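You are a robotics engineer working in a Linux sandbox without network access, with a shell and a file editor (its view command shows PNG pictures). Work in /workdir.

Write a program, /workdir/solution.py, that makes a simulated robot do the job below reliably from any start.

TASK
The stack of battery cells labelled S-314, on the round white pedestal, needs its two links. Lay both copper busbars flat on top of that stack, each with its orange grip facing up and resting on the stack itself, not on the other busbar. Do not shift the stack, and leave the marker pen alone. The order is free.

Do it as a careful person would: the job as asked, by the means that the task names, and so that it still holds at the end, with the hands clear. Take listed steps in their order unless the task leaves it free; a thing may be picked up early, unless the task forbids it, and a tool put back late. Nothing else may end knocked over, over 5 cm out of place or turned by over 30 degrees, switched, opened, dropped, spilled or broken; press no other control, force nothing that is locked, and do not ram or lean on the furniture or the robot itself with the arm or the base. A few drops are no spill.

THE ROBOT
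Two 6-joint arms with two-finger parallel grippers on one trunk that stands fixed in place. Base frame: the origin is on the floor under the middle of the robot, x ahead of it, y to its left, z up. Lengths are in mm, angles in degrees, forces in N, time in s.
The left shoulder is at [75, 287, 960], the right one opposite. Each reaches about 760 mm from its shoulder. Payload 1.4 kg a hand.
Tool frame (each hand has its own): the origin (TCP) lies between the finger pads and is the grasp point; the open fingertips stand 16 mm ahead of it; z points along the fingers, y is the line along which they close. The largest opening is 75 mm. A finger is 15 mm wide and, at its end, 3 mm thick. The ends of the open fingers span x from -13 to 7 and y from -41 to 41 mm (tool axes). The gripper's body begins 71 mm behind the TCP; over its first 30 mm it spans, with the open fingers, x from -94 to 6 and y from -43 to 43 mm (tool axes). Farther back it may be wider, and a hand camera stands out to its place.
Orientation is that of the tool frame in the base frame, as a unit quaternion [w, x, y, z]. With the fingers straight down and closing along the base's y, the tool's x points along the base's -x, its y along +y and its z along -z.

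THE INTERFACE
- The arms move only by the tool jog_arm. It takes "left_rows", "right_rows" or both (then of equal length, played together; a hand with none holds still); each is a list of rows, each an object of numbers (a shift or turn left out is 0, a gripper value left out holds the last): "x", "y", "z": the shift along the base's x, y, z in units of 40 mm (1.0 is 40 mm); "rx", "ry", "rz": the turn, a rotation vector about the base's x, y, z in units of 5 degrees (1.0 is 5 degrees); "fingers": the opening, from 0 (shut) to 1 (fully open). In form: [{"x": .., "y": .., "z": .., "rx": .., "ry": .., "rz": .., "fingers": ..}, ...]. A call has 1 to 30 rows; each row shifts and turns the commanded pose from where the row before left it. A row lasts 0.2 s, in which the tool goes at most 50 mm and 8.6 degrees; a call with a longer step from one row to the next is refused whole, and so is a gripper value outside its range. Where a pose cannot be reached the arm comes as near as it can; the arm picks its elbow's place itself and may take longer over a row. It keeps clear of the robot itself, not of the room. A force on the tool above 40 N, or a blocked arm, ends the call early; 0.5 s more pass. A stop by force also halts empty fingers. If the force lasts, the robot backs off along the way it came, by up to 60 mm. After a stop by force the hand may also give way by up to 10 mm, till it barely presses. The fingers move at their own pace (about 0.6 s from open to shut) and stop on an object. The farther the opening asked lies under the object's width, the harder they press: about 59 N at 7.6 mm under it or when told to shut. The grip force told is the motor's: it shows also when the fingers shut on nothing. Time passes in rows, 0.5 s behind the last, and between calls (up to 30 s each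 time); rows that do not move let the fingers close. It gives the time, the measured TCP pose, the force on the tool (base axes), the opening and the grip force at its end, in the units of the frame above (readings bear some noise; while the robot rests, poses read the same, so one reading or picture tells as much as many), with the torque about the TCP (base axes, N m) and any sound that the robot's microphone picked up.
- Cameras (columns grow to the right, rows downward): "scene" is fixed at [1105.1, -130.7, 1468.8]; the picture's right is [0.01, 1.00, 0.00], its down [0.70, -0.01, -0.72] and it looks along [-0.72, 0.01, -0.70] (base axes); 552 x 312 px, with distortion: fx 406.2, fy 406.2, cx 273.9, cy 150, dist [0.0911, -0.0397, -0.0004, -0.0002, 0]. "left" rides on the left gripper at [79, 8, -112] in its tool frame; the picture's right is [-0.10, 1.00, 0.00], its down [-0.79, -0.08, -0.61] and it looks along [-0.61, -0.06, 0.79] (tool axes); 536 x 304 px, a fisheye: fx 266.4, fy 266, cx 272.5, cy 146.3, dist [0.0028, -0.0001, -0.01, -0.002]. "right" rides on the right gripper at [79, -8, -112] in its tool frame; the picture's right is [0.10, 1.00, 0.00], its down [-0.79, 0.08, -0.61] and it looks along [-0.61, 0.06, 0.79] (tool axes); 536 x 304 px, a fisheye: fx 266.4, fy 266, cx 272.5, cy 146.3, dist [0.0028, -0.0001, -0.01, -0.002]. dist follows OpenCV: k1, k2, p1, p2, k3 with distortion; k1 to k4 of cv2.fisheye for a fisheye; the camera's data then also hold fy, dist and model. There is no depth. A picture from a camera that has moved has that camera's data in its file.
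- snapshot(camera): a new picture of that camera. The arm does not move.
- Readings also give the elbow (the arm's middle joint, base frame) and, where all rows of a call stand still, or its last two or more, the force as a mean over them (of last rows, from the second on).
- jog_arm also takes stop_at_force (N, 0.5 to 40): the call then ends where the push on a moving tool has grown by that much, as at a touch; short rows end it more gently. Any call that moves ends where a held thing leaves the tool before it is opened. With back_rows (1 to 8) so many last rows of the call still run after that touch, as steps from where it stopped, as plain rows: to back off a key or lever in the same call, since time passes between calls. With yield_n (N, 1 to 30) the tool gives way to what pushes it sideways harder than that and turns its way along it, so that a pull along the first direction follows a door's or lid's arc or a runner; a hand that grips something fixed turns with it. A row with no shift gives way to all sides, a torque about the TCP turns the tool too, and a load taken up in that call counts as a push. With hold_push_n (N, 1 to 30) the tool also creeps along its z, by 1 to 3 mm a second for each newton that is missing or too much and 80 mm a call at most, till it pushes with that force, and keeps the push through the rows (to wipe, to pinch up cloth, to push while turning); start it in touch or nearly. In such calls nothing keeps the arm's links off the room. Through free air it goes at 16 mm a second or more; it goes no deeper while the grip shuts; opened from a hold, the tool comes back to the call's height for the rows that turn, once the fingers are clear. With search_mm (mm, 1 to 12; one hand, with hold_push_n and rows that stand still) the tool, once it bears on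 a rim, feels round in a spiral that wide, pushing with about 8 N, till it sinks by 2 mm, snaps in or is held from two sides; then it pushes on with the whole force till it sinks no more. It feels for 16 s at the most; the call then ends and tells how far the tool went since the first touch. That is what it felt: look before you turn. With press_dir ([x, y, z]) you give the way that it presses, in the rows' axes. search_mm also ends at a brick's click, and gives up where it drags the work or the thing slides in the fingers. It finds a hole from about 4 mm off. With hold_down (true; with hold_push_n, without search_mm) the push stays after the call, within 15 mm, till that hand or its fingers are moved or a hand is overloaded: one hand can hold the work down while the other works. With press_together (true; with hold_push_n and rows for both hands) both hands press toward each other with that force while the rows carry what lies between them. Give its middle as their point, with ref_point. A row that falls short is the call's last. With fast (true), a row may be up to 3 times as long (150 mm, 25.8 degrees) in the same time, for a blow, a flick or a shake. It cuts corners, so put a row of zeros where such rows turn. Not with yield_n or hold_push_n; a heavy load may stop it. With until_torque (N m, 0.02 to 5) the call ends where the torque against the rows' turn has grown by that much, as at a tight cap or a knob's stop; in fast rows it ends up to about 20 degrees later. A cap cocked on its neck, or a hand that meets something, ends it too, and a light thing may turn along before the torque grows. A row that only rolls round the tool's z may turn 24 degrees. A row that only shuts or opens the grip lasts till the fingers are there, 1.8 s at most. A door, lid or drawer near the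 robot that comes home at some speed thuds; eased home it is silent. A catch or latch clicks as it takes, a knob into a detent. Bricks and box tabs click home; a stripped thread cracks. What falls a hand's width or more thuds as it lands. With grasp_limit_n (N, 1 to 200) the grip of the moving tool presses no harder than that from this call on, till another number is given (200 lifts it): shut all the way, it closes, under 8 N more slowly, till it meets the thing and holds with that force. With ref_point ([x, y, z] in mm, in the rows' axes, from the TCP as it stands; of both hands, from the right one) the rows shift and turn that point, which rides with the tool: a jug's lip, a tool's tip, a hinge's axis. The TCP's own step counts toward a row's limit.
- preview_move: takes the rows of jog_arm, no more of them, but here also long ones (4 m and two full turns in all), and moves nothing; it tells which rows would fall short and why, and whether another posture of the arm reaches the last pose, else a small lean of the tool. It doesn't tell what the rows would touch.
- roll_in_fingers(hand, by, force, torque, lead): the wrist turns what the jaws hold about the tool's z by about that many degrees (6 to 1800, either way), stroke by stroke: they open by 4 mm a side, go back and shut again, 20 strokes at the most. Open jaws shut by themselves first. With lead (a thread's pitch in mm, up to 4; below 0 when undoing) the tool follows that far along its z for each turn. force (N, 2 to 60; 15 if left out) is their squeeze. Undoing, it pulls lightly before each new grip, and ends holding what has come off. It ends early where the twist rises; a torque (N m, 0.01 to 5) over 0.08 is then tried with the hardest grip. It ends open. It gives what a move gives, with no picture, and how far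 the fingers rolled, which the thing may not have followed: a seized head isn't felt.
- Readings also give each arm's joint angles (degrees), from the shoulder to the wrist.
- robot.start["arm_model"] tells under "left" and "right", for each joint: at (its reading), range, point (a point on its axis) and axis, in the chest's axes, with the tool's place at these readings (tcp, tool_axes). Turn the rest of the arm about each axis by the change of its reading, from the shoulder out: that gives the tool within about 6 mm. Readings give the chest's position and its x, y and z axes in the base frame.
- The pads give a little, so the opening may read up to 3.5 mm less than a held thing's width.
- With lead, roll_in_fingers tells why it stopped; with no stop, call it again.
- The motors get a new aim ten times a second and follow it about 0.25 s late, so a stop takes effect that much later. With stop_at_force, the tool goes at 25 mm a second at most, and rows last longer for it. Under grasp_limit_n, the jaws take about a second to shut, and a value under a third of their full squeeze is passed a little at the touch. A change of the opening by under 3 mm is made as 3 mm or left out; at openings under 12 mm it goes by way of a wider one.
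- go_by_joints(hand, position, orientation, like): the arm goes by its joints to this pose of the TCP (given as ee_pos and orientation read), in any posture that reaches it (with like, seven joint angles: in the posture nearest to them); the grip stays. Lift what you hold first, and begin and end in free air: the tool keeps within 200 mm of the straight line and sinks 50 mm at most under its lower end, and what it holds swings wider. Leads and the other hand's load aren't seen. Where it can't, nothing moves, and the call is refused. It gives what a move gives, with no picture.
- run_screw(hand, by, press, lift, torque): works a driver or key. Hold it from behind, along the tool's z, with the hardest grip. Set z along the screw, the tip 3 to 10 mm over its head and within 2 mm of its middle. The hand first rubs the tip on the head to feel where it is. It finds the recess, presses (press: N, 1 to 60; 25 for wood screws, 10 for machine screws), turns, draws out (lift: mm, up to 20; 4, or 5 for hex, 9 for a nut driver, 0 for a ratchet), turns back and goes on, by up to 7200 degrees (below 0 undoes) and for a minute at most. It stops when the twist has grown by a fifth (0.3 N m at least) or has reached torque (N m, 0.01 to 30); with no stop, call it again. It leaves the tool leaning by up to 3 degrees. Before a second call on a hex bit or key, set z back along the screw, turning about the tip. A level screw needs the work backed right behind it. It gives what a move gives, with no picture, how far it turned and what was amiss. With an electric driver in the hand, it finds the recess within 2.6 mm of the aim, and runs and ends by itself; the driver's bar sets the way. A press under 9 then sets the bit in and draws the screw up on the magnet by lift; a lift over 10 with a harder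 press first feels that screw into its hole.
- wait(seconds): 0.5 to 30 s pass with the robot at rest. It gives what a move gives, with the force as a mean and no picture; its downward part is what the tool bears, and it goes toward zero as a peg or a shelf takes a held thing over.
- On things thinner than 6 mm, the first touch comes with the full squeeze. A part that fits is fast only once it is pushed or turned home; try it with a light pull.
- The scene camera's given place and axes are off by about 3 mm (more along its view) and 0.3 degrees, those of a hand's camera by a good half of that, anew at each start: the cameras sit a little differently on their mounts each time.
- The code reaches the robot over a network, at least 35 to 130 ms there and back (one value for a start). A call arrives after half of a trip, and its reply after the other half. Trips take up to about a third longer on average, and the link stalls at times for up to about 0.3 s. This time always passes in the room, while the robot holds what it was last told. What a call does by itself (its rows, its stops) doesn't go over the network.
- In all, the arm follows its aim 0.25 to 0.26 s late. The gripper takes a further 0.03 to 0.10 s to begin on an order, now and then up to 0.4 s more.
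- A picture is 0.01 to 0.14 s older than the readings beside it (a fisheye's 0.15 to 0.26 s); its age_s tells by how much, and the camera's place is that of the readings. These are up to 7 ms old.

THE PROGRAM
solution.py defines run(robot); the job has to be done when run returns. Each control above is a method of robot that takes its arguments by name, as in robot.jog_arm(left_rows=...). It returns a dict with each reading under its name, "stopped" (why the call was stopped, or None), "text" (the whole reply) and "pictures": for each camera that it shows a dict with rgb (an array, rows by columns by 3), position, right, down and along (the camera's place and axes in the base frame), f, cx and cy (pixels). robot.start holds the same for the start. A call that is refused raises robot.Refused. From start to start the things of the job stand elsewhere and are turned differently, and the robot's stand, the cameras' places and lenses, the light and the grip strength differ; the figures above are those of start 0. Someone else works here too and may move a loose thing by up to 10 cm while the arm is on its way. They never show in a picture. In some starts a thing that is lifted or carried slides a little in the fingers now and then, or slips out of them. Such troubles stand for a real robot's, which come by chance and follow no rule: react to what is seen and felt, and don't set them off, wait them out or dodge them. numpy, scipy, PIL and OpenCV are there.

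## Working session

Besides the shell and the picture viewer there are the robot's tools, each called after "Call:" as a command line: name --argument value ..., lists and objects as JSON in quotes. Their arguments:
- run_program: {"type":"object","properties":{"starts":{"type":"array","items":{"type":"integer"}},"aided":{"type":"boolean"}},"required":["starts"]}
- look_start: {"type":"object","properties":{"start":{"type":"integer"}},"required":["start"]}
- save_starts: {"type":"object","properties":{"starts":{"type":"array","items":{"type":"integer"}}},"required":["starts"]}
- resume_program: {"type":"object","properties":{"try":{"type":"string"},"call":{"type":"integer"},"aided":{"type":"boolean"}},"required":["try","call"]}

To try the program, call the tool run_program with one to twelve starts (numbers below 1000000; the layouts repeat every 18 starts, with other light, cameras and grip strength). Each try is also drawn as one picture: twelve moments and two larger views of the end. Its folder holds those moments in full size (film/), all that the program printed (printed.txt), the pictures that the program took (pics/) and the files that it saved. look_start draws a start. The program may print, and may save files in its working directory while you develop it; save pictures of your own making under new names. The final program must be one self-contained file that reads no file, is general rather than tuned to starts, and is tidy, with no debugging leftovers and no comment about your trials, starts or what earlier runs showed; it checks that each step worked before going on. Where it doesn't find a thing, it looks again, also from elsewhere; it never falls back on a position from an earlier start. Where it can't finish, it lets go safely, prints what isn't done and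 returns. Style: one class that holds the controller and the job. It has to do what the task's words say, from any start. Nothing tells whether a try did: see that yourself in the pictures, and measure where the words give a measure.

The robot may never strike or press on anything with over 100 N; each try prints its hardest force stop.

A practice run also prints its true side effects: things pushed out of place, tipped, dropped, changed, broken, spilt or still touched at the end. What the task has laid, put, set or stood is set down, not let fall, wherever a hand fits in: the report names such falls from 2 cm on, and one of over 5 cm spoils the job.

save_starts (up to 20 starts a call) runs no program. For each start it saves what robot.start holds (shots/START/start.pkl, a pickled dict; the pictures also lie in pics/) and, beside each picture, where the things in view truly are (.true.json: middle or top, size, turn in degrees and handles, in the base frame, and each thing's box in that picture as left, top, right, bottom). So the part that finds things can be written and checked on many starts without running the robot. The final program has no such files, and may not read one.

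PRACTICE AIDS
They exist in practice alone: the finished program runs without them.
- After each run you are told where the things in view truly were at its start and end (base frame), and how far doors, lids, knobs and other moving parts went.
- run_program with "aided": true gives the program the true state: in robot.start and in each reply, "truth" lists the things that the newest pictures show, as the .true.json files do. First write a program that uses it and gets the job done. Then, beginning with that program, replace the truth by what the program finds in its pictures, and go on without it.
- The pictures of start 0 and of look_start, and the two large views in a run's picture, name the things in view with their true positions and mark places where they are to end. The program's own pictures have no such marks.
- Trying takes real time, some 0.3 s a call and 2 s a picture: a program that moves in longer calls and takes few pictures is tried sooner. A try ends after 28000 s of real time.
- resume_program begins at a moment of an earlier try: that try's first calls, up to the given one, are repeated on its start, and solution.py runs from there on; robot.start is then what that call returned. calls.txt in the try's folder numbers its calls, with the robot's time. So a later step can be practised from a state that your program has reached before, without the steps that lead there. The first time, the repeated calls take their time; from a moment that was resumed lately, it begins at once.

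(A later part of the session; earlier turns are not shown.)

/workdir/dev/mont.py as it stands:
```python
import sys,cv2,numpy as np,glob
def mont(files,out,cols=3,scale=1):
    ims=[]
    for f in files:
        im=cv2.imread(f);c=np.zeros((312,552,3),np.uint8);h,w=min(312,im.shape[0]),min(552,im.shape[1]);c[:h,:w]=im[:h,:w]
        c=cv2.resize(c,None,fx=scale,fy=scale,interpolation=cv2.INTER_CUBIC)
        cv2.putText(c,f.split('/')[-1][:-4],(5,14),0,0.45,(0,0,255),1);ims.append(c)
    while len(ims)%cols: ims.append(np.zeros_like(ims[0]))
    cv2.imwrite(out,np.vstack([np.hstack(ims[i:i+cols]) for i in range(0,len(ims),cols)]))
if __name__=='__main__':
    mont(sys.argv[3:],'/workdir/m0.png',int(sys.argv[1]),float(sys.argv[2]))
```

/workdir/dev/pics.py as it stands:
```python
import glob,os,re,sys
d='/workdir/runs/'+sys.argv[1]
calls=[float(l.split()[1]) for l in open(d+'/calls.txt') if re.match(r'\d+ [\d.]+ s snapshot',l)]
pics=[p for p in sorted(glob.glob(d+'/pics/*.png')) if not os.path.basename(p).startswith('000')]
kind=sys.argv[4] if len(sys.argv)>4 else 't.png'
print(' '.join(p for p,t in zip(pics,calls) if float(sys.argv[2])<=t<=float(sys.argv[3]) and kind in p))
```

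View /workdir/runs/033_start153/film.png

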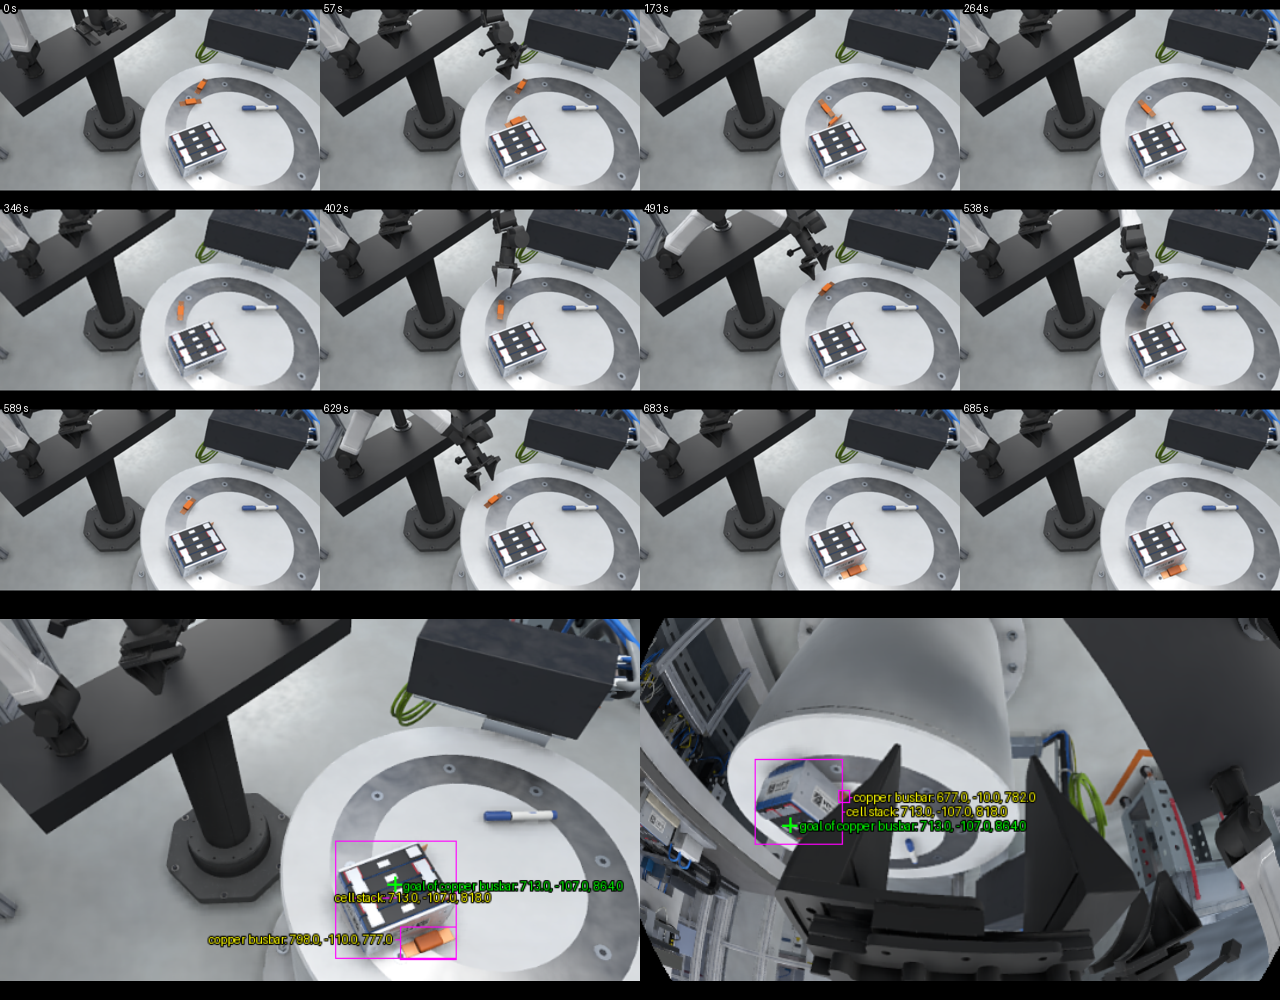

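```bash
cd /workdir && cut -c1-200 runs/033_start153/log.txt | sed -n 76,175p
```

```text
Setback: the busbar is not where it was seen.
264 survey stack [ 714.5 -104.6] y65 [573.2  25.2 770. ] y-16 r180 m0.11 s1.03 [677 -10 782 y74 t90] [578 18 777 y169 t180]
264 choose_grasp right ends=False cost 54 head -16 tilt 45 layer right [677 -10 782 y74 t90] [578 18 777 y169 t180]
271 sight d[-0.1 -3.3 11.1] E[ -1.8 -11.1   5. ] miss[-43.9  10.   48.2] r180 m0.22 str470 [677 -10 782 y74 t90] [578 18 777 y169 t180]
273 sight d[-18.7  -3.2   3.3] E[ -3.4 -13.   11.5] miss[ 4.   4.9 27.8] r180 m0.25 str435 [677 -10 782 y74 t90] [578 18 777 y169 t180]
277 touch_down err [0.7 0.5 6.7] str414 [677 -10 782 y74 t90] [578 18 777 y169 t180]
Setback: the busbar is not where it was seen.
283 survey stack [ 714.5 -104.6] y65 [573.2  25.2 770. ] y-16 r180 m0.11 s1.03 [677 -10 782 y74 t90] [578 18 777 y169 t180]
283 choose_grasp left ends=False cost 64 head -16 tilt 45 layer right [677 -10 782 y74 t90] [578 18 777 y169 t180]
289 sight d[ 9.3 -8.  10.8] E[-0.6 -9.   3.7] miss[-54.1  10.1  47.2] r180 m0.15 str352 [677 -10 782 y74 t90] [578 18 777 y169 t180]
292 sight d[-6.4 -7.6 10.8] E[  0.5 -15.7   4.2] miss[-1.7  2.2 17.2] r180 m0.27 str360 [677 -10 782 y74 t90] [578 18 777 y169 t180]
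295 touch_down err [1.1 1.  3.4] str340 [677 -10 782 y74 t90] [578 18 777 y169 t180]
Setback: the busbar is not where it was seen.
301 survey stack [ 714.5 -104.6] y65 [573.2  25.2 770. ] y-16 r180 m0.11 s1.03 [677 -10 782 y74 t90] [578 18 777 y169 t180]
301 choose_grasp right ends=False cost 74 head -16 tilt 45 layer right [677 -10 782 y74 t90] [578 18 777 y169 t180]
308 sight d[-0.6 -2.9 11.1] E[ -1.9 -11.4   5.2] miss[-42.5   9.4  48.1] r180 m0.21 str470 [677 -10 782 y74 t90] [578 18 777 y169 t180]
310 sight d[-28.6  -1.2   4.2] E[ -3.6 -11.5  12.6] miss[11.2  3.1 19.1] r180 m0.25 str433 [677 -10 782 y74 t90] [578 18 777 y169 t180]
315 touch_down err [-0.8 -0.9  3.8] str413 [677 -10 782 y74 t90] [578 18 777 y169 t180]
315 sight d[-26.6 -13.3   4.6] E[ -5.2 -10.8  -3.5] miss[-11.2   4.2   7.6] r180 m0.24 str411 [677 -10 782 y74 t90] [578 18 777 y169 t180]
Setback: the busbar is not where it was seen.
322 survey stack [ 714.5 -104.6] y65 [573.2  25.2 770. ] y-16 r180 m0.11 s1.03 [677 -10 782 y74 t90] [578 18 777 y169 t180]
322 choose_grasp left ends=None cost 76 head -28 tilt 45 layer right [677 -10 782 y74 t90] [578 18 777 y169 t180]
329 sight d[13.2 -7.7  9.1] E[ 2.5 -9.3  7.4] miss[-57.9  10.3  45. ] r180 m0.14 str374 [677 -10 782 y74 t90] [578 18 777 y169 t180]
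340 push [ 51.3  26.7   5.   39.  -15.5   5.   31.2 -42.4   5. ] [677 -10 782 y74 t90] [568 -6 777 y126 t180]
346 survey stack [ 714.5 -104.6] y65 [564.8   2.6 770. ] y127 r0 m0.07 s1.03 [677 -10 782 y74 t90] [568 -6 777 y126 t180]
346 choose_grasp right ends=True cost 0 head 397 tilt 45 layer right [677 -10 782 y74 t90] [568 -6 777 y126 t180]
353 sight d[10.4 -5.1 -5.3] E[-1.5  3.   0.6] miss[-59.3  10.3  48.3] r180 m0.22 str381 [677 -10 782 y74 t90] [568 -6 777 y126 t180]
Setback: the busbar lies another way up than it seemed from afar.
360 survey stack [ 714.5 -104.6] y65 [564.8   2.6 770. ] y-53 r180 m0.07 s1.03 [677 -10 782 y74 t90] [568 -6 777 y126 t180]
360 choose_grasp left ends=False cost 25 head -53 tilt 45 layer right [677 -10 782 y74 t90] [568 -6 777 y126 t180]
366 sight d[  9.9 -16.2   2.6] E[ 1.6 -1.  -1.2] miss[-70.   -0.6  41.7] r180 m0.02 str371 [677 -10 782 y74 t90] [568 -6 777 y126 t180]
368 sight d[  8.3 -18.3   3. ] E[ 1.8 -1.6 -1.3] miss[-14.1   3.3  19.6] r180 m0.04 str411 [677 -10 782 y74 t90] [568 -6 777 y126 t180]
372 touch_down err [ 4.  -1.5  3.7] str415 [677 -10 782 y74 t90] [568 -6 777 y126 t180]
372 sight d[  7.5 -15.2   5.3] E[ 1.8 -1.6 -0.5] miss[4.4 1.4 1. ] r180 m0.16 str416 [677 -10 782 y74 t90] [568 -6 777 y126 t180]
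Setback: stopped in row 5 (left hand): the held thing left the tool; the commanded pose is now the measured one.
382 survey stack [ 714.5 -104.6] y65 [561.8   5.9 770. ] y126 r0 m0.08 s1.03 
382 choose_grasp right ends=True cost 0 head 396 tilt 45 layer right 
388 sight d[10.8 -4.9 -5.5] E[-1.3  2.7  0.7] miss[-56.   10.5  48.6] r180 m0.22 str381 
Setback: the busbar lies another way up than it seemed from afar.
395 survey stack [ 714.5 -104.6] y65 [561.8   5.9 770. ] y-54 r180 m0.08 s1.03 
395 choose_grasp left ends=False cost 25 head -54 tilt 45 layer right 
401 sight d[  9.5 -15.9   2.6] E[ 1.3 -1.1 -1.1] miss[-67.8   1.1  41.9] r180 m0.02 str370 
404 sight d[  8.6 -18.4   3. ] E[ 2.3 -1.5 -1.2] miss[-14.2   2.   19.7] r180 m0.04 str407 
407 touch_down err [ 0.3 -0.4  2.5] str411 
407 sight d[  5.6 -14.6   4. ] E[ 2.4 -1.5 -0.6] miss[ 2.9 -0.1  1.2] r180 m0.17 str411 
Setback: stopped in row 5 (left hand): the held thing left the tool; the commanded pose is now the measured one.
416 survey stack [ 714.5 -104.6] y65 [554.5  10.1 770. ] y126 r0 m0.08 s1.03 [677 -10 782 y74 t90] [558 2 777 y127 t180]
416 choose_grasp right ends=True cost 0 head 396 tilt 45 layer right [677 -10 782 y74 t90] [558 2 777 y127 t180]
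423 sight d[11.1 -5.  -5. ] E[-1.4  2.4  1.2] miss[-54.1  10.6  47.4] r180 m0.17 str379 [677 -10 782 y74 t90] [558 2 777 y127 t180]
Setback: the busbar lies another way up than it seemed from afar.
429 survey stack [ 714.5 -104.6] y65 [554.5  10.1 770. ] y-54 r180 m0.08 s1.03 [677 -10 782 y74 t90] [558 2 777 y127 t180]
429 choose_grasp left ends=False cost 25 head -54 tilt 45 layer right [677 -10 782 y74 t90] [558 2 777 y127 t180]
435 sight d[  8.1 -13.9   3.1] E[ 1.  -0.9 -0.6] miss[-64.2   1.3  42.9] r180 m0.02 str364 [677 -10 782 y74 t90] [558 2 777 y127 t180]
438 sight d[  8.7 -18.5   2.8] E[ 1.9 -1.4 -0.9] miss[-13.6   3.3  22. ] r180 m0.05 str399 [677 -10 782 y74 t90] [558 2 777 y127 t180]
441 touch_down err [ 2.  -0.   2.8] str404 [677 -10 782 y74 t90] [558 2 777 y127 t180]
441 sight d[ 0.8 -6.9  3.5] E[ 1.9 -1.4 -0.5] miss[12.8  1.   1.6] r180 m0.23 str404 [677 -10 782 y74 t90] [558 2 777 y127 t180]
443 sight d[ 10.  -15.6   4.3] E[ 2.9 -0.9 -0.8] miss[-26.4  -3.   19.4] r180 m0.05 str386 [677 -10 782 y74 t90] [558 2 777 y127 t180]
447 touch_down err [ 2.7 -0.8  1.4] str403 [677 -10 782 y74 t90] [558 2 777 y127 t180]
447 sight d[ 0.8 -6.4  4.1] E[ 2.9 -0.9 -0.8] miss[12.9  3.3  0.7] r180 m0.23 str405 [677 -10 782 y74 t90] [558 2 777 y127 t180]
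449 sight d[ 10.5 -16.    4.1] E[ 3.4 -1.3 -0.5] miss[-25.4  -1.9  21.5] r180 m0.05 str386 [677 -10 782 y74 t90] [558 2 777 y127 t180]
453 touch_down err [ 2.5 -1.2  2.4] str401 [677 -10 782 y74 t90] [558 2 777 y127 t180]
453 sight d[  7.3 -15.9   4.4] E[ 3.4 -1.3 -0.5] miss[2.  2.9 1.2] r180 m0.18 str402 [677 -10 782 y74 t90] [558 2 777 y127 t180]
456 check_hold [-13.3  -3.3  40.7] rot[-59.3   5.7 -63.7] w24.0 [677 -10 782 y74 t90] [558 3 808 y124 t179]
464 check_hold [-14.1  -4.2  44.5] rot[-59.7   5.5 -63.6] w24.0 [677 -10 782 y74 t90] [519 87 852 y91 t70]
464 hover [516.  76. 770.] y96 tilt -65 cost 40 err [ 4.8 -2.9 -6.3] [677 -10 782 y74 t90] [519 87 852 y91 t70]
473 touch_down err [-4.3 -1.1 -8.3] str426 [677 -10 782 y74 t90] [511 90 815 y90 t69]
476 let_go  [677 -10 782 y74 t90] [511 102 777 y91 t0]
484 survey stack [ 714.5 -104.6] y65 [511.4 106.3 770. ] y92 r0 m0.10 s1.03 [677 -10 782 y74 t90] [511 102 777 y91 t0]
484 choose_grasp right ends=True cost 6 head 362 tilt 45 layer right [677 -10 782 y74 t90] [511 102 777 y91 t0]
491 sight d[ 6.  -3.   0.3] E[-1.7  4.3 -0.3] miss[-56.6   2.8  42.3] r0 m0.04 str456 [677 -10 782 y74 t90] [511 102 777 y91 t0]
493 sight d[ 5.  -3.9  0.9] E[-1.3  5.4  0.6] miss[-6.1  1.3 26.6] r0 m0.04 str502 [677 -10 782 y74 t90] [511 102 777 y91 t0]
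498 touch_down err [14.4  8.5  7.8] str500 [677 -10 782 y74 t90] [511 102 777 y91 t0]
498 sight d[ 4.5 -2.8  2.1] E[-1.3  5.4  1.2] miss[15.6  7.2  8.8] r0 m0.04 str508 [677 -10 782 y74 t90] [511 102 777 y91 t0]
500 sight d[ 3.3 -2.   1.4] E[-1.3  5.4  1.2] miss[-5.3  3.5 30.3] r0 m0.03 str497 [677 -10 782 y74 t90] [511 102 777 y91 t0]
507 touch_down err [17.3 10.4 12.8] str500 [677 -10 782 y74 t90] [511 102 777 y91 t0]
507 sight d[ 5.  -3.4  2.1] E[-1.3  5.4  1.2] miss[16.4 11.8 14.6] r0 m0.04 str507 [677 -10 782 y74 t90] [511 102 777 y91 t0]
508 sight d[ 3.3 -2.   1.6] E[-1.4  5.3  1. ] miss[-6.7  3.  30.9] r0 m0.04 str497 [677 -10 782 y74 t90] [511 102 777 y91 t0]
513 touch_down err [18.8 13.8 23.5] str500 [677 -10 782 y74 t90] [511 102 777 y91 t0]
513 sight d[ 4.7 -3.9  1.6] E[-1.4  5.3  0.9] miss[17.6 15.3 26.4] r0 m0.04 str510 [677 -10 782 y74 t90] [511 102 777 y91 t0]
Setback: the fingers did not get round the grip.
520 survey stack [ 714.5 -104.6] y65 [511.2 106.2 770. ] y93 r0 m0.10 s1.03 [677 -10 782 y74 t90] [511 102 777 y91 t0]
520 choose_grasp left ends=True cost 16 head 363 tilt 45 layer right [677 -10 782 y74 t90] [511 102 777 y91 t0]
526 sight d[ 5.3 -4.5  4. ] E[ 0.8  2.9 -1.9] miss[-57.1   2.2  37.8] r0 m0.04 str311 [677 -10 782 y74 t90] [511 102 777 y91 t0]
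528 sight d[ 4.5 -3.8  2.7] E[ 0.8  3.7 -2.2] miss[-10.8   0.6  26. ] r0 m0.04 str355 [677 -10 782 y74 t90] [511 102 777 y91 t0]
531 touch_down err [ 3.1 -2.2  3.2] str362 [677 -10 782 y74 t90] [511 102 777 y91 t0]
531 sight d[ 3.5 -4.8  4.6] E[ 0.8  3.7 -2.3] miss[ 3.8 -1.3  2.3] r0 m0.05 str363 [677 -10 782 y74 t90] [511 102 777 y91 t0]
534 check_hold [12.   0.3 17.2] rot[ 0.6 -3.   0.1] w42.9 [677 -10 782 y74 t90] [509 102 810 y91 t1]
537 check_hold [12.8  0.1 16.3] rot[-0.5 -3.7 -1.3] w42.9 [677 -10 782 y74 t90] [571 38 809 y98 t0]
537 hover [576.  36. 770.] y276 tilt 42 cost 11 err [-2.1 -1.1 -2.5] [677 -10 782 y74 t90] [571 38 809 y98 t0]
543 touch_down err [-0.5 -1.3  1.5] str454 [677 -10 782 y74 t90] [571 36 777 y96 t0]
546 let_go  [677 -10 782 y74 t90] [571 36 777 y96 t0]
551 survey stack [ 714.5 -104.6] y65 [571.7  39.8 770. ] y96 r0 m0.09 s1.04 [677 -10 782 y74 t90] [571 36 777 y96 t0]
551 choose_grasp right ends=True cost 2 head 366 tilt 45 layer right [677 -10 782 y74 t90] [571 36 777 y96 t0]
558 sight d[ 6.9 -2.6 -2.5] E[-1.5  4.6  1. ] miss[-59.    5.6  46.6] r0 m0.21 str434 [677 -10 782 y74 t90] [571 36 777 y96 t0]
562 sight d[ 5.4 -4.1 -1.5] E[-1.6  5.2  0.7] miss[-6.2  1.6 28.9] r0 m0.08 str488 [677 -10 782 y74 t90] [571 36 777 y96 t0]
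566 touch_down err [11.5  8.8 10.5] str491 [677 -10 782 y74 t90] [571 36 777 y96 t0]
566 sight d[ 4.4 -2.9 -0. ] E[-1.6  5.2  0.8] miss[13.7  6.9 11.1] r0 m0.15 str497 [677 -10 782 y74 t90] [571 36 777 y96 t0]
568 sight d[ 4.4 -1.3 -0.9] E[-1.6  5.2  0.9] miss[-10.2   0.6  27.7] r0 m0.09 str485 [677 -10 782 y74 t90] [571 36 777 y96 t0]
573 touch_down err [10.8  6.9 11.4] str492 [677 -10 782 y74 t90] [572 37 777 y95 t0]
573 sight d[ 4.7 -2.5 -0.1] E[-1.5  5.2  0.4] miss[11.3  7.4 12.8] r0 m0.16 str498 [677 -10 782 y74 t90] [572 37 777 y95 t0]
```

```bash
cd /workdir && cut -c1-200 runs/033_start153/log.txt | sed -n 176,240p; awk '($1>=491 && $1<=513) || $1>655' runs/033_start153/cmd.txt | cut -c1-250
```

```text
575 sight d[ 3.8 -1.8 -0.9] E[-1.2  5.2  0.6] miss[-7.   3.7 30. ] r0 m0.10 str487 [677 -10 782 y74 t90] [572 37 777 y95 t0]
583 touch_down err [14.  10.1  7.9] str491 [677 -10 782 y74 t90] [572 37 777 y95 t0]
583 sight d[ 5.5 -2.9  0.2] E[-1.3  5.1  1.2] miss[14.2 10.4  9. ] r0 m0.17 str498 [677 -10 782 y74 t90] [572 37 777 y95 t0]
Setback: the fingers did not get round the grip.
589 survey stack [ 714.5 -104.6] y65 [572.1  40.3 770. ] y96 r0 m0.09 s1.04 [677 -10 782 y74 t90] [572 37 777 y95 t0]
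589 choose_grasp left ends=True cost 17 head 366 tilt 45 layer right [677 -10 782 y74 t90] [572 37 777 y95 t0]
596 sight d[ 6.9 -4.4  4.4] E[ 0.3  2.8 -2. ] miss[-57.7   3.   37. ] r0 m0.11 str405 [677 -10 782 y74 t90] [572 37 777 y95 t0]
598 sight d[ 5.  -4.1  4.1] E[ 0.3  3.7 -2.1] miss[-9.6  0.  24.8] r0 m0.10 str446 [677 -10 782 y74 t90] [572 37 777 y95 t0]
602 touch_down err [ 3.8 -3.5  2. ] str452 [677 -10 782 y74 t90] [572 37 777 y95 t0]
602 sight d[ 3.3 -5.3  5.8] E[ 0.3  3.7 -2.2] miss[ 5.2 -2.8  1.4] r0 m0.17 str452 [677 -10 782 y74 t90] [572 37 777 y95 t0]
606 check_hold [16.4 -1.6  7.1] rot[ 6.8 -5.4  2.6] w42.9 [677 -10 782 y74 t90] [570 35 810 y94 t0]
608 check_hold [12.9  0.1 16.1] rot[ 0.6 -3.2  1.6] w42.9 [677 -10 782 y74 t90] [518 20 803 y91 t5]
608 hover [516.  16. 770.] y264 tilt 40 cost 15 err [  6.6   0.1 -10.3] [677 -10 782 y74 t90] [518 20 803 y91 t5]
614 touch_down err [ 0.2 -2.4 -0.6] str413 [677 -10 782 y74 t90] [511 16 778 y86 t2]
617 let_go  [677 -10 782 y74 t90] [511 16 777 y86 t0]
623 survey stack [ 714.5 -104.6] y65 [510.9  19.7 770. ] y87 r0 m0.09 s1.01 [677 -10 782 y74 t90] [511 16 777 y86 t0]
623 choose_grasp right ends=True cost 4 head 357 tilt 45 layer right [677 -10 782 y74 t90] [511 16 777 y86 t0]
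629 sight d[ 5.4 -3.9 -1.3] E[-1.5  4.   1.1] miss[-56.8   5.2  46.9] r0 m0.04 str399 [677 -10 782 y74 t90] [511 16 777 y86 t0]
631 sight d[ 5.3 -3.8 -2.3] E[-1.5  5.2  0.8] miss[-9.1 -0.2 29.5] r0 m0.04 str437 [677 -10 782 y74 t90] [511 16 777 y86 t0]
635 touch_down err [4.9 1.7 9. ] str444 [677 -10 782 y74 t90] [511 16 777 y86 t0]
635 sight d[ 4.  -3.  -0.2] E[-1.5  5.2  1. ] miss[6.4 1.5 8.4] r0 m0.04 str446 [677 -10 782 y74 t90] [511 16 777 y86 t0]
636 sight d[ 3.7 -2.  -0.5] E[-1.5  5.1  1. ] miss[-11.6   0.   25.3] r0 m0.03 str440 [677 -10 782 y74 t90] [511 16 777 y86 t0]
642 touch_down err [7.1 1.9 4.3] str443 [677 -10 782 y74 t90] [511 17 777 y86 t0]
642 sight d[ 5.2 -2.1 -0.1] E[-1.5  5.1  0.6] miss[5.6 2.6 5.6] r0 m0.05 str446 [677 -10 782 y74 t90] [511 17 777 y86 t0]
646 check_hold [17.7  0.6 17.9] rot[-0.1 -3.9  1.4] w42.9 [677 -10 782 y74 t90] [512 21 813 y88 t1]
652 check_hold [16.1  0.9 20.6] rot[-1.3 -3.6  1. ] w42.9 [677 -10 782 y74 t90] [732 -97 915 y86 t28]
652 hover [735.1 -98.3 866. ] y-95 tilt 70 cost 16 err [ 4.7  3.5 -2.9] [677 -10 782 y74 t90] [732 -97 915 y86 t28]
658 touch_down err [14.4  9.  37.6] str485 [677 -10 782 y74 t90] [742 -90 920 y86 t32]
658 measure_held ok seen 0.98 m0.13 err [-7.4 22.4] 1 [677 -10 782 y74 t90] [742 -90 920 y86 t32]
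   correct 23.9 [ 3.4 33. ] off [  0.3 -34.4  42.6] -1.4 tilt 70.0
665 touch_down err [14.7 10.1 39.5] str479 [677 -10 782 y74 t90] [740 -122 960 y84 t33]
665 measure_held ok seen 1.00 m0.15 err [-15.2  45. ] 1 [677 -10 782 y74 t90] [740 -122 960 y84 t33]
   correct 18.2 [-6.3 23.6] off [  4.4 -49.7  82.1] -1.3 tilt 70.0
673 touch_down err [15.   7.7 43.6] str487 [677 -10 782 y74 t90] [744 -138 1004 y84 t34]
673 measure_held None [677 -10 782 y74 t90] [744 -138 1004 y84 t34]
676 let_go  [677 -10 782 y74 t90] [798 -110 777 y64 t0]
682 survey stack [ 714.5 -104.6] y65 [ 797.5 -107.4  770. ] y64 r0 m0.07 s1.30 [677 -10 782 y74 t90] [798 -110 777 y64 t0]
682 survey stack [ 714.5 -104.6] y65 [ 797.5 -107.5  770. ] y64 r0 m0.07 s1.30 [677 -10 782 y74 t90] [798 -110 777 y64 t0]
Setback: no hand can reach the busbar.
682 survey stack [ 714.5 -104.6] y65 [ 797.5 -107.5  770. ] y64 r0 m0.08 s1.30 [677 -10 782 y74 t90] [798 -110 777 y64 t0]
Setback: no hand can reach the busbar.
682 survey stack [ 714.5 -104.6] y65 [ 797.5 -107.5  770. ] y64 r0 m0.07 s1.30 [677 -10 782 y74 t90] [798 -110 777 y64 t0]
Setback: no hand can reach the busbar.
Not done: 2 of the two busbars not seen lying on the stack (no hand can reach the busbar).
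491 move/travel/come_near/approach/take right p [457.7 105.8 835.3] lead [ -8.6  -7.  -12.1] q [ 52.4  51.9  69.7  25.3 -33.3 -39.8] qa-q [-0.1  2.1  0.2] bias [-0.9  1.3  0.2] F [0.9, 1.6, 1.4] [677 -10 782 y74 t90] [511 102 777 y91 t0]
493 move/approach/take/step/work right p [507.8 104.7 817. ] lead [-8.5 -6.7 -9.8] q [ 47.7  68.   41.1  41.  -29.3 -36.5] qa-q [-1.2  3.9 -0.6] bias [-0.9  1.4  0.4] F [-6.1, -6.9, -0.8] [677 -10 782 y74 t90] [511 102 777 y91 t0]
494 move/touch_down/approach/take right p [517.7 105.4 796.6] lead [ -8.5  -7.6 -11. ] q [ 46.5  70.7  40.4  37.8 -27.1 -34.9] qa-q [-1.1  4.  -0.6] bias [-1.4  1.5 -0.1] F [2.2, 2.7, 1.5] [677 -10 782 y74 t90] [511 102 777 y91 t0]
495 move/lift/touch_down/approach right p [521.1 106.5 794.8] lead [-6.5 -6.4 -9.8] q [ 46.4  71.9  38.5  38.1 -27.  -33.8] qa-q [-1.3  4.3 -1.5] bias [-1.4  1.5 -0.1] F [-4.3, -4.6, 1.4] [677 -10 782 y74 t90] [511 102 777 y91 t0]
496 touch_down/approach/take/step right p [521.2 106.7 792.2] lead [ -6.6  -6.6 -10.7] q [ 46.5  72.4  38.2  38.  -27.1 -33.8] qa-q [-1.5  4.9 -2. ] bias [-1.4  1.5 -0.1] F [-6.5, -7.0, 1.5] [677 -10 782 y74 t90] [511 102 777 y91 t0]
497 touch_down/approach/take/step right p [522.1 107.6 791.1] lead [ -7.5  -7.5 -13.1] q [ 46.4  72.8  37.6  38.  -27.1 -33.7] qa-q [-1.6  5.7 -2.4] bias [-1.4  1.5 -0.1] F [-5.1, -5.1, 1.4] [677 -10 782 y74 t90] [511 102 777 y91 t0]
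498 touch_down/approach/take/step right p [526.7 111.7 798.4] lead [-6.  -5.6 -1.6] q [ 46.5  73.7  34.5  39.  -27.2 -33. ] qa-q [-2.3  4.6 -1.1] bias [-1.4  1.5 -0.1] F [2.1, 4.1, 0.0] [677 -10 782 y74 t90] [511 102 777 y91 t0]
500 move/approach/take/step/work right p [507.1 108.2 821.2] lead [-8.5 -3.7  4.7] q [ 47.5  65.4  45.4  37.3 -27.3 -35.4] qa-q [-2.7  3.9 -0.3] bias [-1.4  1.5 -0.1] F [2.1, 2.3, -0.9] [677 -10 782 y74 t90] [511 102 777 y91 t0]
502 move/touch_down/approach/take right p [517.2 107.9 801.6] lead [ -8.3  -6.5 -10.1] q [ 46.7  70.5  39.6  38.5 -26.9 -35.2] qa-q [-1.2  4.1 -0.9] bias [-1.5  1.5  0. ] F [-3.6, -3.1, 1.1] [677 -10 782 y74 t90] [511 102 777 y91 t0]
503 move/lift/touch_down/approach right p [519.6 108.3 799.8] lead [-5.5 -5.3 -9.2] q [ 46.6  71.2  38.9  38.3 -26.9 -34.6] qa-q [-0.8  3.1 -0.8] bias [-1.5  1.5  0. ] F [-6.7, -5.9, -0.1] [677 -10 782 y74 t90] [511 102 777 y91 t0]
504 touch_down/approach/take/step right p [521.8 109.2 798. ] lead [ -7.7  -6.2 -10.9] q [ 46.4  71.8  38.2  38.  -26.8 -34.6] qa-q [-1.1  4.1 -1.1] bias [-1.5  1.5  0. ] F [-2.0, -0.7, 0.9] [677 -10 782 y74 t90] [511 102 777 y91 t0]
505 touch_down/approach/take/step right p [521.3 108.6 793.3] lead [-7.2 -5.6 -9.7] q [ 46.4  72.4  37.8  38.2 -26.7 -34.6] qa-q [-1.6  4.8 -1.9] bias [-1.5  1.5  0. ] F [-3.5, -4.8, 0.1] [677 -10 782 y74 t90] [511 102 777 y91 t0]
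506 touch_down/approach/take/step right p [522.9 110.5 792.3] lead [ -8.8  -7.5 -12.2] q [ 46.5  72.4  38.5  36.8 -26.9 -34.7] qa-q [-1.2  4.4 -1. ] bias [-1.5  1.5  0. ] F [0.8, 0.9, 0.8] [677 -10 782 y74 t90] [511 102 777 y91 t0]
507 touch_down/approach/take/step right p [528.2 115.5 803.8] lead [-6.9 -6.6 -5.2] q [ 46.5  72.9  35.3  37.9 -26.9 -33.8] qa-q [-2.   4.7 -1.1] bias [-1.5  1.5  0. ] F [5.5, 7.6, -1.0] [677 -10 782 y74 t90] [511 102 777 y91 t0]
508 move/approach/take/step/work right p [505.9 107.8 822.1] lead [-8.5 -6.2  3. ] q [ 47.5  65.6  44.8  38.3 -27.3 -35.5] qa-q [-2.8  4.4 -0.4] bias [-1.5  1.5  0. ] F [5.6, 6.4, -1.3] [677 -10 782 y74 t90] [511 102 777 y91 t0]
510 move/touch_down/approach/take right p [518.9 109.7 803.5] lead [-6.6 -6.6 -9.8] q [ 46.8  70.6  39.4  38.1 -27.3 -35.1] qa-q [-1.1  3.8 -0.9] bias [-1.5  1.5 -0.2] F [-3.8, -5.2, 0.3] [677 -10 782 y74 t90] [511 102 777 y91 t0]
511 move/lift/touch_down/approach right p [524.1 112.6 801.1] lead [-6.8 -8.1 -7.6] q [ 46.6  72.6  36.1  38.6 -27.4 -34.8] qa-q [-2.2  5.7 -1.9] bias [-1.5  1.5 -0.2] F [-5.4, -5.0, 1.0] [677 -10 782 y74 t90] [511 102 777 y91 t0]
512 touch_down/approach/take/step right p [523.8 112.6 800.2] lead [ -6.5  -8.1 -10.2] q [ 46.7  73.   35.5  39.1 -27.4 -34.9] qa-q [-2.3  6.6 -2.9] bias [-1.5  1.5 -0.2] F [-2.9, -4.2, 0.9] [677 -10 782 y74 t90] [511 102 777 y91 t0]
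513 touch_down/approach/take/step right p [529.8 118.9 814.8] lead [-6.8 -7.2 -7.6] q [ 46.7  73.   33.   39.8 -27.5 -34.2] qa-q [-1.5  4.1 -0.9] bias [-1.5  1.5 -0.2] F [-5.4, -4.1, 1.3] [677 -10 782 y74 t90] [511 102 777 y91 t0]
656 move/lift/touch_down/lay right p [735.3 -93.2 927.2] lead [-5.2 -3.2 -4.7] q [ 22.5  63.2  48.2  -1.3 -26.   -7.8] qa-q [-1.6  4.  -2.1] bias [-1.5  1.5 -1. ] F [-6.0, -3.0, 1.3] [677 -10 782 y74 t90] [737 -93 911 y85 t31]
657 touch_down/lay/step/work right p [735.9 -92.6 926.4] lead [-5.8 -3.8 -7.9] q [ 22.5  63.3  48.3  -1.9 -26.   -7.8] qa-q [-1.5  4.3 -2.2] bias [-1.5  1.5 -1. ] F [-2.5, -0.6, 1.6] [677 -10 782 y74 t90] [737 -93 910 y85 t31]
658 touch_down/lay/step/work right p [740.6 -89.8 936.6] lead [-5.7 -3.2 -0.5] q [ 22.6  64.2  45.2  -0.8 -25.6  -7. ] qa-q [-2.3  4.6 -2.1] bias [-1.5  1.5 -1. ] F [-9.5, -2.9, -1.6] [677 -10 782 y74 t90] [742 -90 920 y86 t32]
659 move/lift/lay/step/work right p [746.5 -87.  983.7] lead [-7.3 -3.4  2.6] q [ 22.5  64.8  35.1   6.5 -25.1  -6.2] qa-q [-3.8  6.6 -2.7] bias [-1.5  1.5 -1. ] F [1.5, 1.5, 0.6] [677 -10 782 y74 t90] [749 -87 967 y86 t34]
661 move/lay/step/work/run right p [ 729.9 -126.8  970.8] lead [-7.7 -8.1 10.9] q [ 19.9  56.1  51.5   2.6 -25.3  -7.9] qa-q [-3.6  4.6 -1.4] bias [-1.5  1.5 -1.5] F [9.0, 2.8, -1.4] [677 -10 782 y74 t90] [731 -124 954 y83 t30]
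662 move/touch_down/lay/step right p [ 727.8 -127.8  957.1] lead [-5.8 -7.1 11. ] q [ 20.   56.2  54.2   0.3 -25.6  -7.9] qa-q [-3.2  4.  -1.5] bias [-1.5  1.5 -1.3] F [-0.5, -0.5, -1.4] [677 -10 782 y74 t90] [729 -126 941 y83 t30]
663 move/lift/touch_down/lay right p [ 732.4 -125.3  966.7] lead [-5.5 -6.  -6.4] q [ 20.   56.4  53.   -0.6 -25.4  -7.7] qa-q [-1.5  3.8 -1.6] bias [-1.5  1.5 -1.3] F [-1.6, 0.9, 0.9] [677 -10 782 y74 t90] [734 -124 951 y83 t32]
664 touch_down/lay/step/work right p [ 733.  -125.2  965.7] lead [-6.1 -6.1 -9.4] q [ 20.   56.6  53.2  -1.2 -25.6  -7.7] qa-q [-1.5  4.2 -1.8] bias [-1.5  1.5 -1.3] F [0.4, -0.4, 1.3] [677 -10 782 y74 t90] [735 -124 950 y83 t32]
665 touch_down/lay/step/work right p [ 737.5 -121.4  976.1] lead [-5.8 -4.3 -0.1] q [ 20.2  57.3  50.5  -0.7 -25.3  -6.8] qa-q [-2.2  4.2 -1.8] bias [-1.5  1.5 -1.3] F [-0.2, 0.4, -1.1] [677 -10 782 y74 t90] [740 -122 960 y84 t33]
667 move/lift/lay/step/work right p [ 741.9 -119.  1023.7] lead [-6.6 -3.2 -0.1] q [ 20.3  57.6  41.1   5.9 -25.2  -6.3] qa-q [-2.9  5.2 -2. ] bias [-1.5  1.5 -1.3] F [-5.7, -2.7, -2.5] [677 -10 782 y74 t90] [745 -119 1008 y84 t35]
668 move/lay/step/work/run right p [ 731.7 -143.4 1007.3] lead [-7.8 -5.8 10.1] q [ 18.2  55.2  44.4  11.1 -23.4  -7. ] qa-q [-3.5  4.3 -1. ] bias [-1.5  1.5 -1.5] F [8.7, 2.5, 0.9] [677 -10 782 y74 t90] [733 -141 991 y84 t30]
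670 move/touch_down/lay/step right p [ 732.6 -143.5  995.5] lead [-6.7 -6.8 12.6] q [ 18.2  55.1  47.5   7.8 -23.4  -7.2] qa-q [-3.5  4.4 -1.8] bias [-1.5  1.5 -1.5] F [3.4, 1.7, -1.7] [677 -10 782 y74 t90] [733 -141 979 y84 t30]
671 move/lift/touch_down/lay right p [ 737.1 -141.8 1008.2] lead [-5.6 -5.2  3.6] q [ 18.2  55.4  45.6   7.3 -23.3  -6.8] qa-q [-2.8  4.8 -2.4] bias [-1.5  1.5 -1.5] F [-2.0, -1.3, -0.4] [677 -10 782 y74 t90] [739 -140 992 y84 t32]
672 touch_down/lay/step/work right p [ 738.2 -141.9 1008.5] lead [-6.7 -5.1 -0.7] q [ 18.2  55.4  46.2   6.2 -23.4  -6.8] qa-q [-2.8  5.2 -2.3] bias [-1.5  1.5 -1.5] F [8.6, 3.1, 1.9] [677 -10 782 y74 t90] [740 -139 992 y84 t32]
673 touch_down/lay/step/work right p [ 741.9 -139.1 1019.7] lead [-4.8 -3.2 -0.2] q [ 18.3  56.   43.8   6.4 -23.2  -6.1] qa-q [-2.1  3.9 -1.6] bias [-1.5  1.5 -1.5] F [-6.3, -2.3, -2.2] [677 -10 782 y74 t90] [744 -138 1004 y84 t34]
674 let_go/lay/step/work right p [ 741.2 -139.  1018.4] lead [-4.1 -3.3  1.1] q [ 18.3  56.   43.8   6.7 -23.2  -6.2] qa-q [-2.1  3.8 -1.9] bias [-1.5  1.5 -1.5] F [0.8, 0.1, -0.3] [677 -10 782 y74 t90] [797 -110 777 y64 t0]
676 move/lift/let_go/lay right p [ 748.9 -135.4 1060.5] lead [ -7.8  -3.6 -10.9] q [ 18.4  57.8  33.   13.4 -23.   -5.5] qa-q [-0.3  1.   1. ] bias [-1.5  1.5 -1.5] F [-2.2, -1.5, 0.2] [677 -10 782 y74 t90] [798 -110 777 y64 t0]
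682 move/travel/rest/survey right p [ 225.  -153.1 1032.2] lead [-11.5  -6.2  -4.9] q [ 41.1 -15.9 105.6  73.2   1.1   1.3] qa-q [-1.4  2.   1.1] bias [-1.4  1.5 -1. ] F [2.6, 1.1, 1.9] [677 -10 782 y74 t90] [798 -110 777 y64 t0]
```

```bash
cd /workdir && for r in 033_start153 033_start151 031_start62; do echo $r; (grep 'travel/rest' runs/$r/cmd.txt | sed -E 's/^([0-9]+) \S+ (\w+) .*lead (\[[^]]*\]).*/\1 \2 \3/'; grep -i 'stopped' runs/$r/calls.txt | awk '{print $2, "STOP", $4,$5,$6,$7,$8,$9,$10,$11}' | cut -c1-100) | sort -n | head -70; done; tail -5 runs/033_start153/calls.txt | cut -c1-200
```

```text
033_start153
3 left [-1.5 -0.2 -0.9]
6 right [-1.8 -0.5 -1.9]
38 right [-3.2 -2.2 -0.6]
51 right [-4.4 -1.1 -1.5]
85 left [-1.9  0.4 -1. ]
111 right [-3.4 -1.2 -2.2]
125 right [-2.7 -2.9 -1. ]
145 left [-2.5  1.6 -0.2]
173 left [-3.5  0.8 -2.5]
188 right [-4.9 -4.8 -2.7]
203 right [-5.1 -4.5 -2.8]
222 right [-5.4 -4.3 -1.2]
245 left [-4.2  1.7 -3. ]
264 left [-3.6  0.7 -1.7]
283 right [-6.1 -4.5 -3.6]
301 left [-3.   1.5 -1.5]
322 right [-5.8 -3.8 -2.6]
346 left [-2.3  0.5 -2.2]
360 right [-5.1 -3.1 -3.7]
382 left [-1.6  2.4 -2.5]
395 right [-8.6 -5.3 -3.9]
416 left [-2.6  1.5 -1.4]
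429 right [-9.3 -7.5 -3.8]
484 left [-2.6  3.2 -0.5]
520 right [-9.8 -7.4 -4.4]
551 left [-4.5  2.3  0. ]
589 right [-10.2  -6.8  -4.8]
623 left [-3.3  2.5 -1.1]
682 right [-11.5  -6.2  -4.9]
033_start151
3 left [-1.8  0.7 -2.4]
6 right [-2. -3. -0.]
31 left [-4.5 -1.6 -2.4]
81 left [-2.9  0.7 -3.3]
118 left [-2.3  0.6 -1.4]
147 left [-2.5 -0.9 -4. ]
194 left [-3.   3.4 -2.2]
207 left [-0.3  3.6  0.2]
252 right [-3.3 -2.7 -0.2]
275 left [-4.8  0.2 -1.3]
299 left [-4.8  2.6 -3. ]
324 left [-1.8  1.5 -3.7]
346 right [-6.2 -4.4  0.3]
369 left [-2.7 -1.   0.3]
406 left [-2.1  0.8 -0.9]
459 left [-2.9  2.2 -0.5]
031_start62
3 left [0.6 1.9 0.9]
7 right [3.4 3.6 0.7]
39 right [-2.9 -4.3 -0.4]
51 right [-4.6 -0.5 -1.3]
78 right [-3.2 -1.  -1.1]
111 left [-1.8  3.4  1.3]
134 right [-5.4  0.4 -0.7]
176 left [-3.9  4.   3.3]
201 right [-0.7 -1.1 -0.3]
215 right [-2.6 -1.4 -2.3]
246 right [-3.1 -2.1 -1.2]
270 right [-3.1  0.3 -2.7]
306 right [-2.4 -2.7 -1.5]
319 right [-3.  -0.7 -0.9]
346 right [-2.  -2.8 -1.7]
378 left [-5.6  6.   0.9]
391 right [-3.7 -2.5 -0.4]
419 right [-1.6 -1.7 -0.2]
447 right [-3.3 -3.8 -1.8]
476 right [-2.5 -4.3 -1.1]
433 682.2 s jog_arm
434 682.3 s snapshot
435 682.7 s snapshot
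436 684.0 s snapshot
437 685.2 s snapshot
```

```bash
cd /workdir && awk '($1>=229 && $1<=240) || ($1>=133 && $1<=141)' runs/033_start153/cmd.txt | cut -c1-250; python3 dev/mont.py 2 1.6 $(python3 dev/pics.py 033_start153 227 231 left) $(python3 dev/pics.py 033_start153 129 139 left | cut -d' ' -f1-3); cut -c1-200 runs/033_start146/log.txt | head -20; grep -B3 -A2 -n "^1[0-9] \|^2[0-9] " runs/033_start146/cmd.txt | cut -c1-230 | head -20
```

```text
133 move/approach/take/step/work left p [529.5  31.3 807. ] lead [ 0.7 -0.7 -2.8] q [-33.3  41.3 105.  -18.2  14.1  10.2] qa-q [ 0.6 -0.3 -0.3] bias [ 0.1 -0.4  0.2] F [-2.8, 3.1, 2.1] [644 -2 777 y65 t0] [576 19 777 y164 t180]
135 move/touch_down/approach/take left p [537.8  24.8 792. ] lead [-2.6  0.9 -9.2] q [-34.   45.7  99.5 -15.   15.1   6.3] qa-q [ 1.1 -0.5  0.7] bias [-0.  -0.2  0.2] F [-3.8, 3.4, 2.2] [644 -2 777 y65 t0] [576 19 777 y164 t180]
136 move/lift/touch_down/approach left p [540.   23.4 792. ] lead [-1.6 -0.  -7.8] q [-34.   46.1  99.1 -15.5  15.3   6.3] qa-q [ 1.  -0.1 -0.4] bias [-0.  -0.2  0.2] F [-3.2, 2.3, 3.0] [644 -2 777 y65 t0] [576 19 777 y164 t180]
137 touch_down/approach/take/step left p [540.4  23.6 792.6] lead [-0.1 -0.4  0. ] q [-34.   46.   98.9 -15.2  15.3   6.5] qa-q [ 0.   0.  -0.1] bias [-0.  -0.2  0.2] F [-2.6, 1.6, -0.4] [644 -2 777 y65 t0] [576 19 777 y164 t180]
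138 move/approach/take/step/work left p [535.8  26.1 797.5] lead [ 0.9 -3.1  9.8] q [-34.4  44.9  98.7 -12.1  17.    8.2] qa-q [-1.1 -0.1  0.3] bias [-0.  -0.2  0.2] F [0.4, -0.7, -2.6] [644 -2 777 y65 t0] [576 19 777 y164 t180]
229 move/travel/come_near/push left p [585.   17.3 830.1] lead [ -1.2   2.9 -10. ] q [-28.4  48.6  82.    0.2   0.3  -0. ] qa-q [ 0.9  0.2 -0.3] bias [ 0.  -0.1 -0.2] F [-1.2, -0.3, 1.8] 
235 move/push/step/work left p [631.9 -12.1 790.8] lead [ -0.5   3.8 -10.8] q [-27.7  63.4  66.5  -4.   -5.1  -5.9] qa-q [ 1.2 -0.5  0.4] bias [ 0.  -0.1 -0.1] F [-5.4, 2.2, 1.8] [651 -13 782 y102 t90] [578 18 777 y169 t180]
238 move/push/step/work left p [661.4 -11.8 848.7] lead [ 2.  -0.3 14.6] q [-26.3  65.4  48.8  11.5  -6.1  -6.8] qa-q [-1.2 -0.3  0.5] bias [ 0.  -0.1 -0.1] F [0.7, 0.1, -2.3] [677 -10 782 y74 t90] [578 18 777 y169 t180]
6 survey stack [694.6 -13.8] y99 [561.1 110.6 770. ] y171 r0 m0.07 s1.13 | [485.4 -42.6 770. ] y127 r0 m0.10 s1.02 [483 -42 777 y127 t0] [559 112 777 y170 t0]
6 choose_grasp right ends=True cost 0 head 397 tilt 45 layer right [483 -42 777 y127 t0] [559 112 777 y170 t0]
12 sight d[  0.2   0.4 -11. ] E[ 1.3  6.  -1. ] miss[-57.8  -1.4  47.4] r0 m0.05 str292 [483 -42 777 y127 t0] [559 112 777 y170 t0]
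14 sight d[-1.4  1.9 -8.1] E[ 1.2  6.4 -0.9] miss[-9.8 -2.5 23.2] r0 m0.04 str354 [483 -42 777 y127 t0] [559 112 777 y170 t0]
17 touch_down err [1.5 1.  4.4] str361 [483 -41 777 y126 t0] [559 112 777 y170 t0]
17 sight d[ 0.1  2.  -6.9] E[ 1.2  6.4 -1.4] miss[0.5 0.5 4.2] r0 m0.04 str365 [483 -41 777 y126 t0] [559 112 777 y170 t0]
20 check_hold [11.1 -0.7 20.8] rot[ 1.8 -6.4  0.2] w42.8 [481 -42 809 y126 t1] [559 112 777 y170 t0]
26 check_hold [10.9 -0.4 21.6] rot[ 0.3 -5.4 -0.8] w42.8 [697 -2 908 y115 t26] [559 112 777 y170 t0]
26 hover [707.4   0.6 866. ] y-66 tilt 66 cost 14 err [ 0.2 -0.8 -8.1] [697 -2 908 y115 t26] [559 112 777 y170 t0]
32 touch_down err [-5.3 -2.7 -3.6] str483 [691 -3 877 y114 t27] [559 112 777 y170 t0]
32 measure_held ok seen 0.94 m0.04 err [ 0.3 -1.2] -0 [691 -3 877 y114 t27] [559 112 777 y170 t0]
   correct 12.7 [-11.6  -4.8] off [11.7  6.2  1.4] 0.2 tilt 66.0
42 touch_down err [0.1 0.6 0. ] str495 [708 6 878 y115 t29] [559 112 777 y170 t0]
42 measure_held ok seen 0.96 m0.05 err [-0.2 -0.8] -0 [708 6 878 y115 t29] [559 112 777 y170 t0]
   correct 7.0 [4.9 4.7] off [8.5 3.1 1.4] -0.2 tilt 66.0
49 touch_down err [2.2 0.9 0.1] str491 [707 2 878 y114 t29] [559 112 777 y170 t0]
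49 measure_held ok seen 0.97 m0.04 err [ 0.1 -0.6] -0 [707 2 878 y114 t29] [559 112 777 y170 t0]
   correct 4.4 [4.2 0.8] off [5.8 2.6 1.5] -0.0 tilt 66.0
52 let_go  [709 3 871 y114 t4] [559 112 777 y170 t0]
60 survey stack [694.5 -13.8] y99 [710.    1.2 863.5] y117 r0 m0.07 s1.15 mg16 way[-14.6 -32.    6.9] laid=True | [561.2 110.5 770. ] y171 r0 m0.07 s1.13 [709 3 871 y114 t4] [559 112 777 y170 t0]
1-3 move/travel/rest/survey left p [ 219.7  155.6 1029.1] lead [-0.9 -0.4  0.5] q [-42.2 -15.8 106.2  74.1   0.1   0.1] qa-q [-0.1 -0.1  0.1] bias [0. 0. 0.] F [0.8, -1.1, 1.5] [483 -42 777 y127 t0] [559 112 777 y170 t0]
2-6 move/travel/rest/survey right p [ 220.2 -156.5 1031. ] lead [-1.2  1.1 -1.4] q [ 41.9 -15.7 105.6  74.6   0.1   0.2] qa-q [-0.2  0.5 -0.4] bias [0. 0. 0.] F [1.0, 0.6, 0.8] [483 -42 777 y127 t0] [559 112 777 y170 t0]
3:12 move/travel/come_near/approach/take right p [439.7 -78.8 830.9] lead [-2.   0.3 -4. ] q [ 28.6  21.8 125.  -11.3   5.7   5.5] qa-q [ 0.5  0.1 -0.1] bias [ 0.1 -0.   0. ] F [-1.4, 0.2, 3.2] [483 -42 777 y127 t0] [559 112 777 y
4:14 move/approach/take/step/work right p [476.7 -50.3 805.3] lead [-0.9  1.6 -3.6] q [ 29.6  35.  107.1  -1.    5.    4. ] qa-q [ 0.8 -1.   1. ] bias [ 0.  -0.1  0.2] F [-1.2, -1.9, 2.0] [483 -42 777 y127 t0] [559 112 777 y170 t0
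5:15 move/touch_down/approach/take right p [481.9 -42.7 785.6] lead [ 1.7  1.7 -3.2] q [ 30.1  39.4 104.5  -2.    4.8   4. ] qa-q [ 0.7 -0.2 -0.8] bias [ 0.  -0.2  0.3] F [-3.4, -2.7, 1.8] [483 -42 777 y127 t0] [559 112 777 y170 t
6:16 move/lift/touch_down/approach right p [482.8 -41.6 785.5] lead [-1.2 -0.  -8.4] q [ 30.2  39.6 104.2  -2.1   4.7   4. ] qa-q [ 1.2  0.  -0.7] bias [ 0.  -0.2  0.3] F [-3.2, -1.3, 1.7] [483 -41 777 y126 t0] [559 112 777 y170 t
7:17 touch_down/approach/take/step right p [483.  -42.5 786.6] lead [ 0.2  1.1 -0.6] q [ 30.1  39.5 103.8  -1.2   4.8   4. ] qa-q [ 0.1  0.2 -0.6] bias [ 0.  -0.2  0.3] F [-0.7, -0.6, -0.4] [483 -41 777 y126 t0] [559 112 777 y170 
8:19 take/step/work/run/<module> right p [483.5 -41.5 786.9] lead [-0.3  0.1 -0.9] q [ 30.1  39.5 103.8  -1.5   4.9   4. ] qa-q [ 0.1  0.2 -0.3] bias [ 0.  -0.2  0.3] F [0.1, -0.1, 0.3] [483 -41 777 y126 t0] [559 112 777 y170 t0]
9:20 move/lift/take/step/work right p [481.4 -43.  819.4] lead [ 5.   3.2 11.5] q [ 30.1  35.3 101.7   5.9   4.8   3.9] qa-q [-1.  -0.4 -0.3] bias [ 0.  -0.2  0.3] F [0.5, -0.4, -2.7] [481 -42 809 y126 t1] [559 112 777 y170 t0]
10:26 move/travel/hover/lay right p [694.6  -4.5 915.2] lead [3.  1.9 3.7] q [24.7 61.2 49.2  5.   0.9 -0.3] qa-q [-0.1  0.6 -2.1] bias [-0.1 -0.1 -0.1] F [-7.0, -3.5, -0.2] [697 -2 908 y115 t26] [559 112 777 y170 t0]
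11:27 move/lay/step/work/run right p [692.6  -3.8 907.3] lead [ 2.1  2.3 21.2] q [25.2 60.5 53.   1.1 -0.8 -1.3] qa-q [-1.6  0.2 -1. ] bias [-0.4  0.3 -0.6] F [6.3, 2.1, -1.3] [695 -2 899 y114 t27] [559 112 777 y170 t0]
12:28 move/touch_down/lay/step right p [691.   -5.1 896.2] lead [ 2.9  2.4 -3.4] q [25.1 60.5 55.7 -1.7 -0.8 -1.5] qa-q [ 1.2 -1.2 -0.4] bias [-0.5  0.1 -0.6] F [2.1, 1.4, 1.1] [693 -2 890 y114 t27] [559 112 777 y170 t0]
13:29 move/lift/touch_down/lay right p [686.7  -6.6 884.5] lead [3.7 2.4 0.3] q [25.2 60.4 58.  -3.  -0.8 -1.6] qa-q [ 1.  -1.3 -0.4] bias [-0.5  0.1 -0.6] F [2.4, 0.7, 1.3] [689 -4 877 y114 t26] [559 112 777 y170 t0]
14-30 touch_down/lay/step/work right p [687.6  -6.4 884.1] lead [ 2.8  2.2 -3.3] q [25.1 60.6 57.8 -3.3 -0.7 -1.6] qa-q [ 1.1 -0.8 -0.8] bias [-0.5  0.1 -0.6] F [-3.0, -1.0, 0.8] [690 -4 877 y114 t26] [559 112 777 y170 t0]
15-31 touch_down/lay/step/work right p [688.8  -6.1 884.2] lead [ 1.6  1.9 -7.4] q [25.1 60.7 58.  -4.1 -0.7 -1.5] qa-q [ 1.3 -0.8 -0.5] bias [-0.5  0.1 -0.6] F [-0.5, -0.9, 1.9] [691 -3 877 y114 t27] [559 112 777 y170 t0]
```

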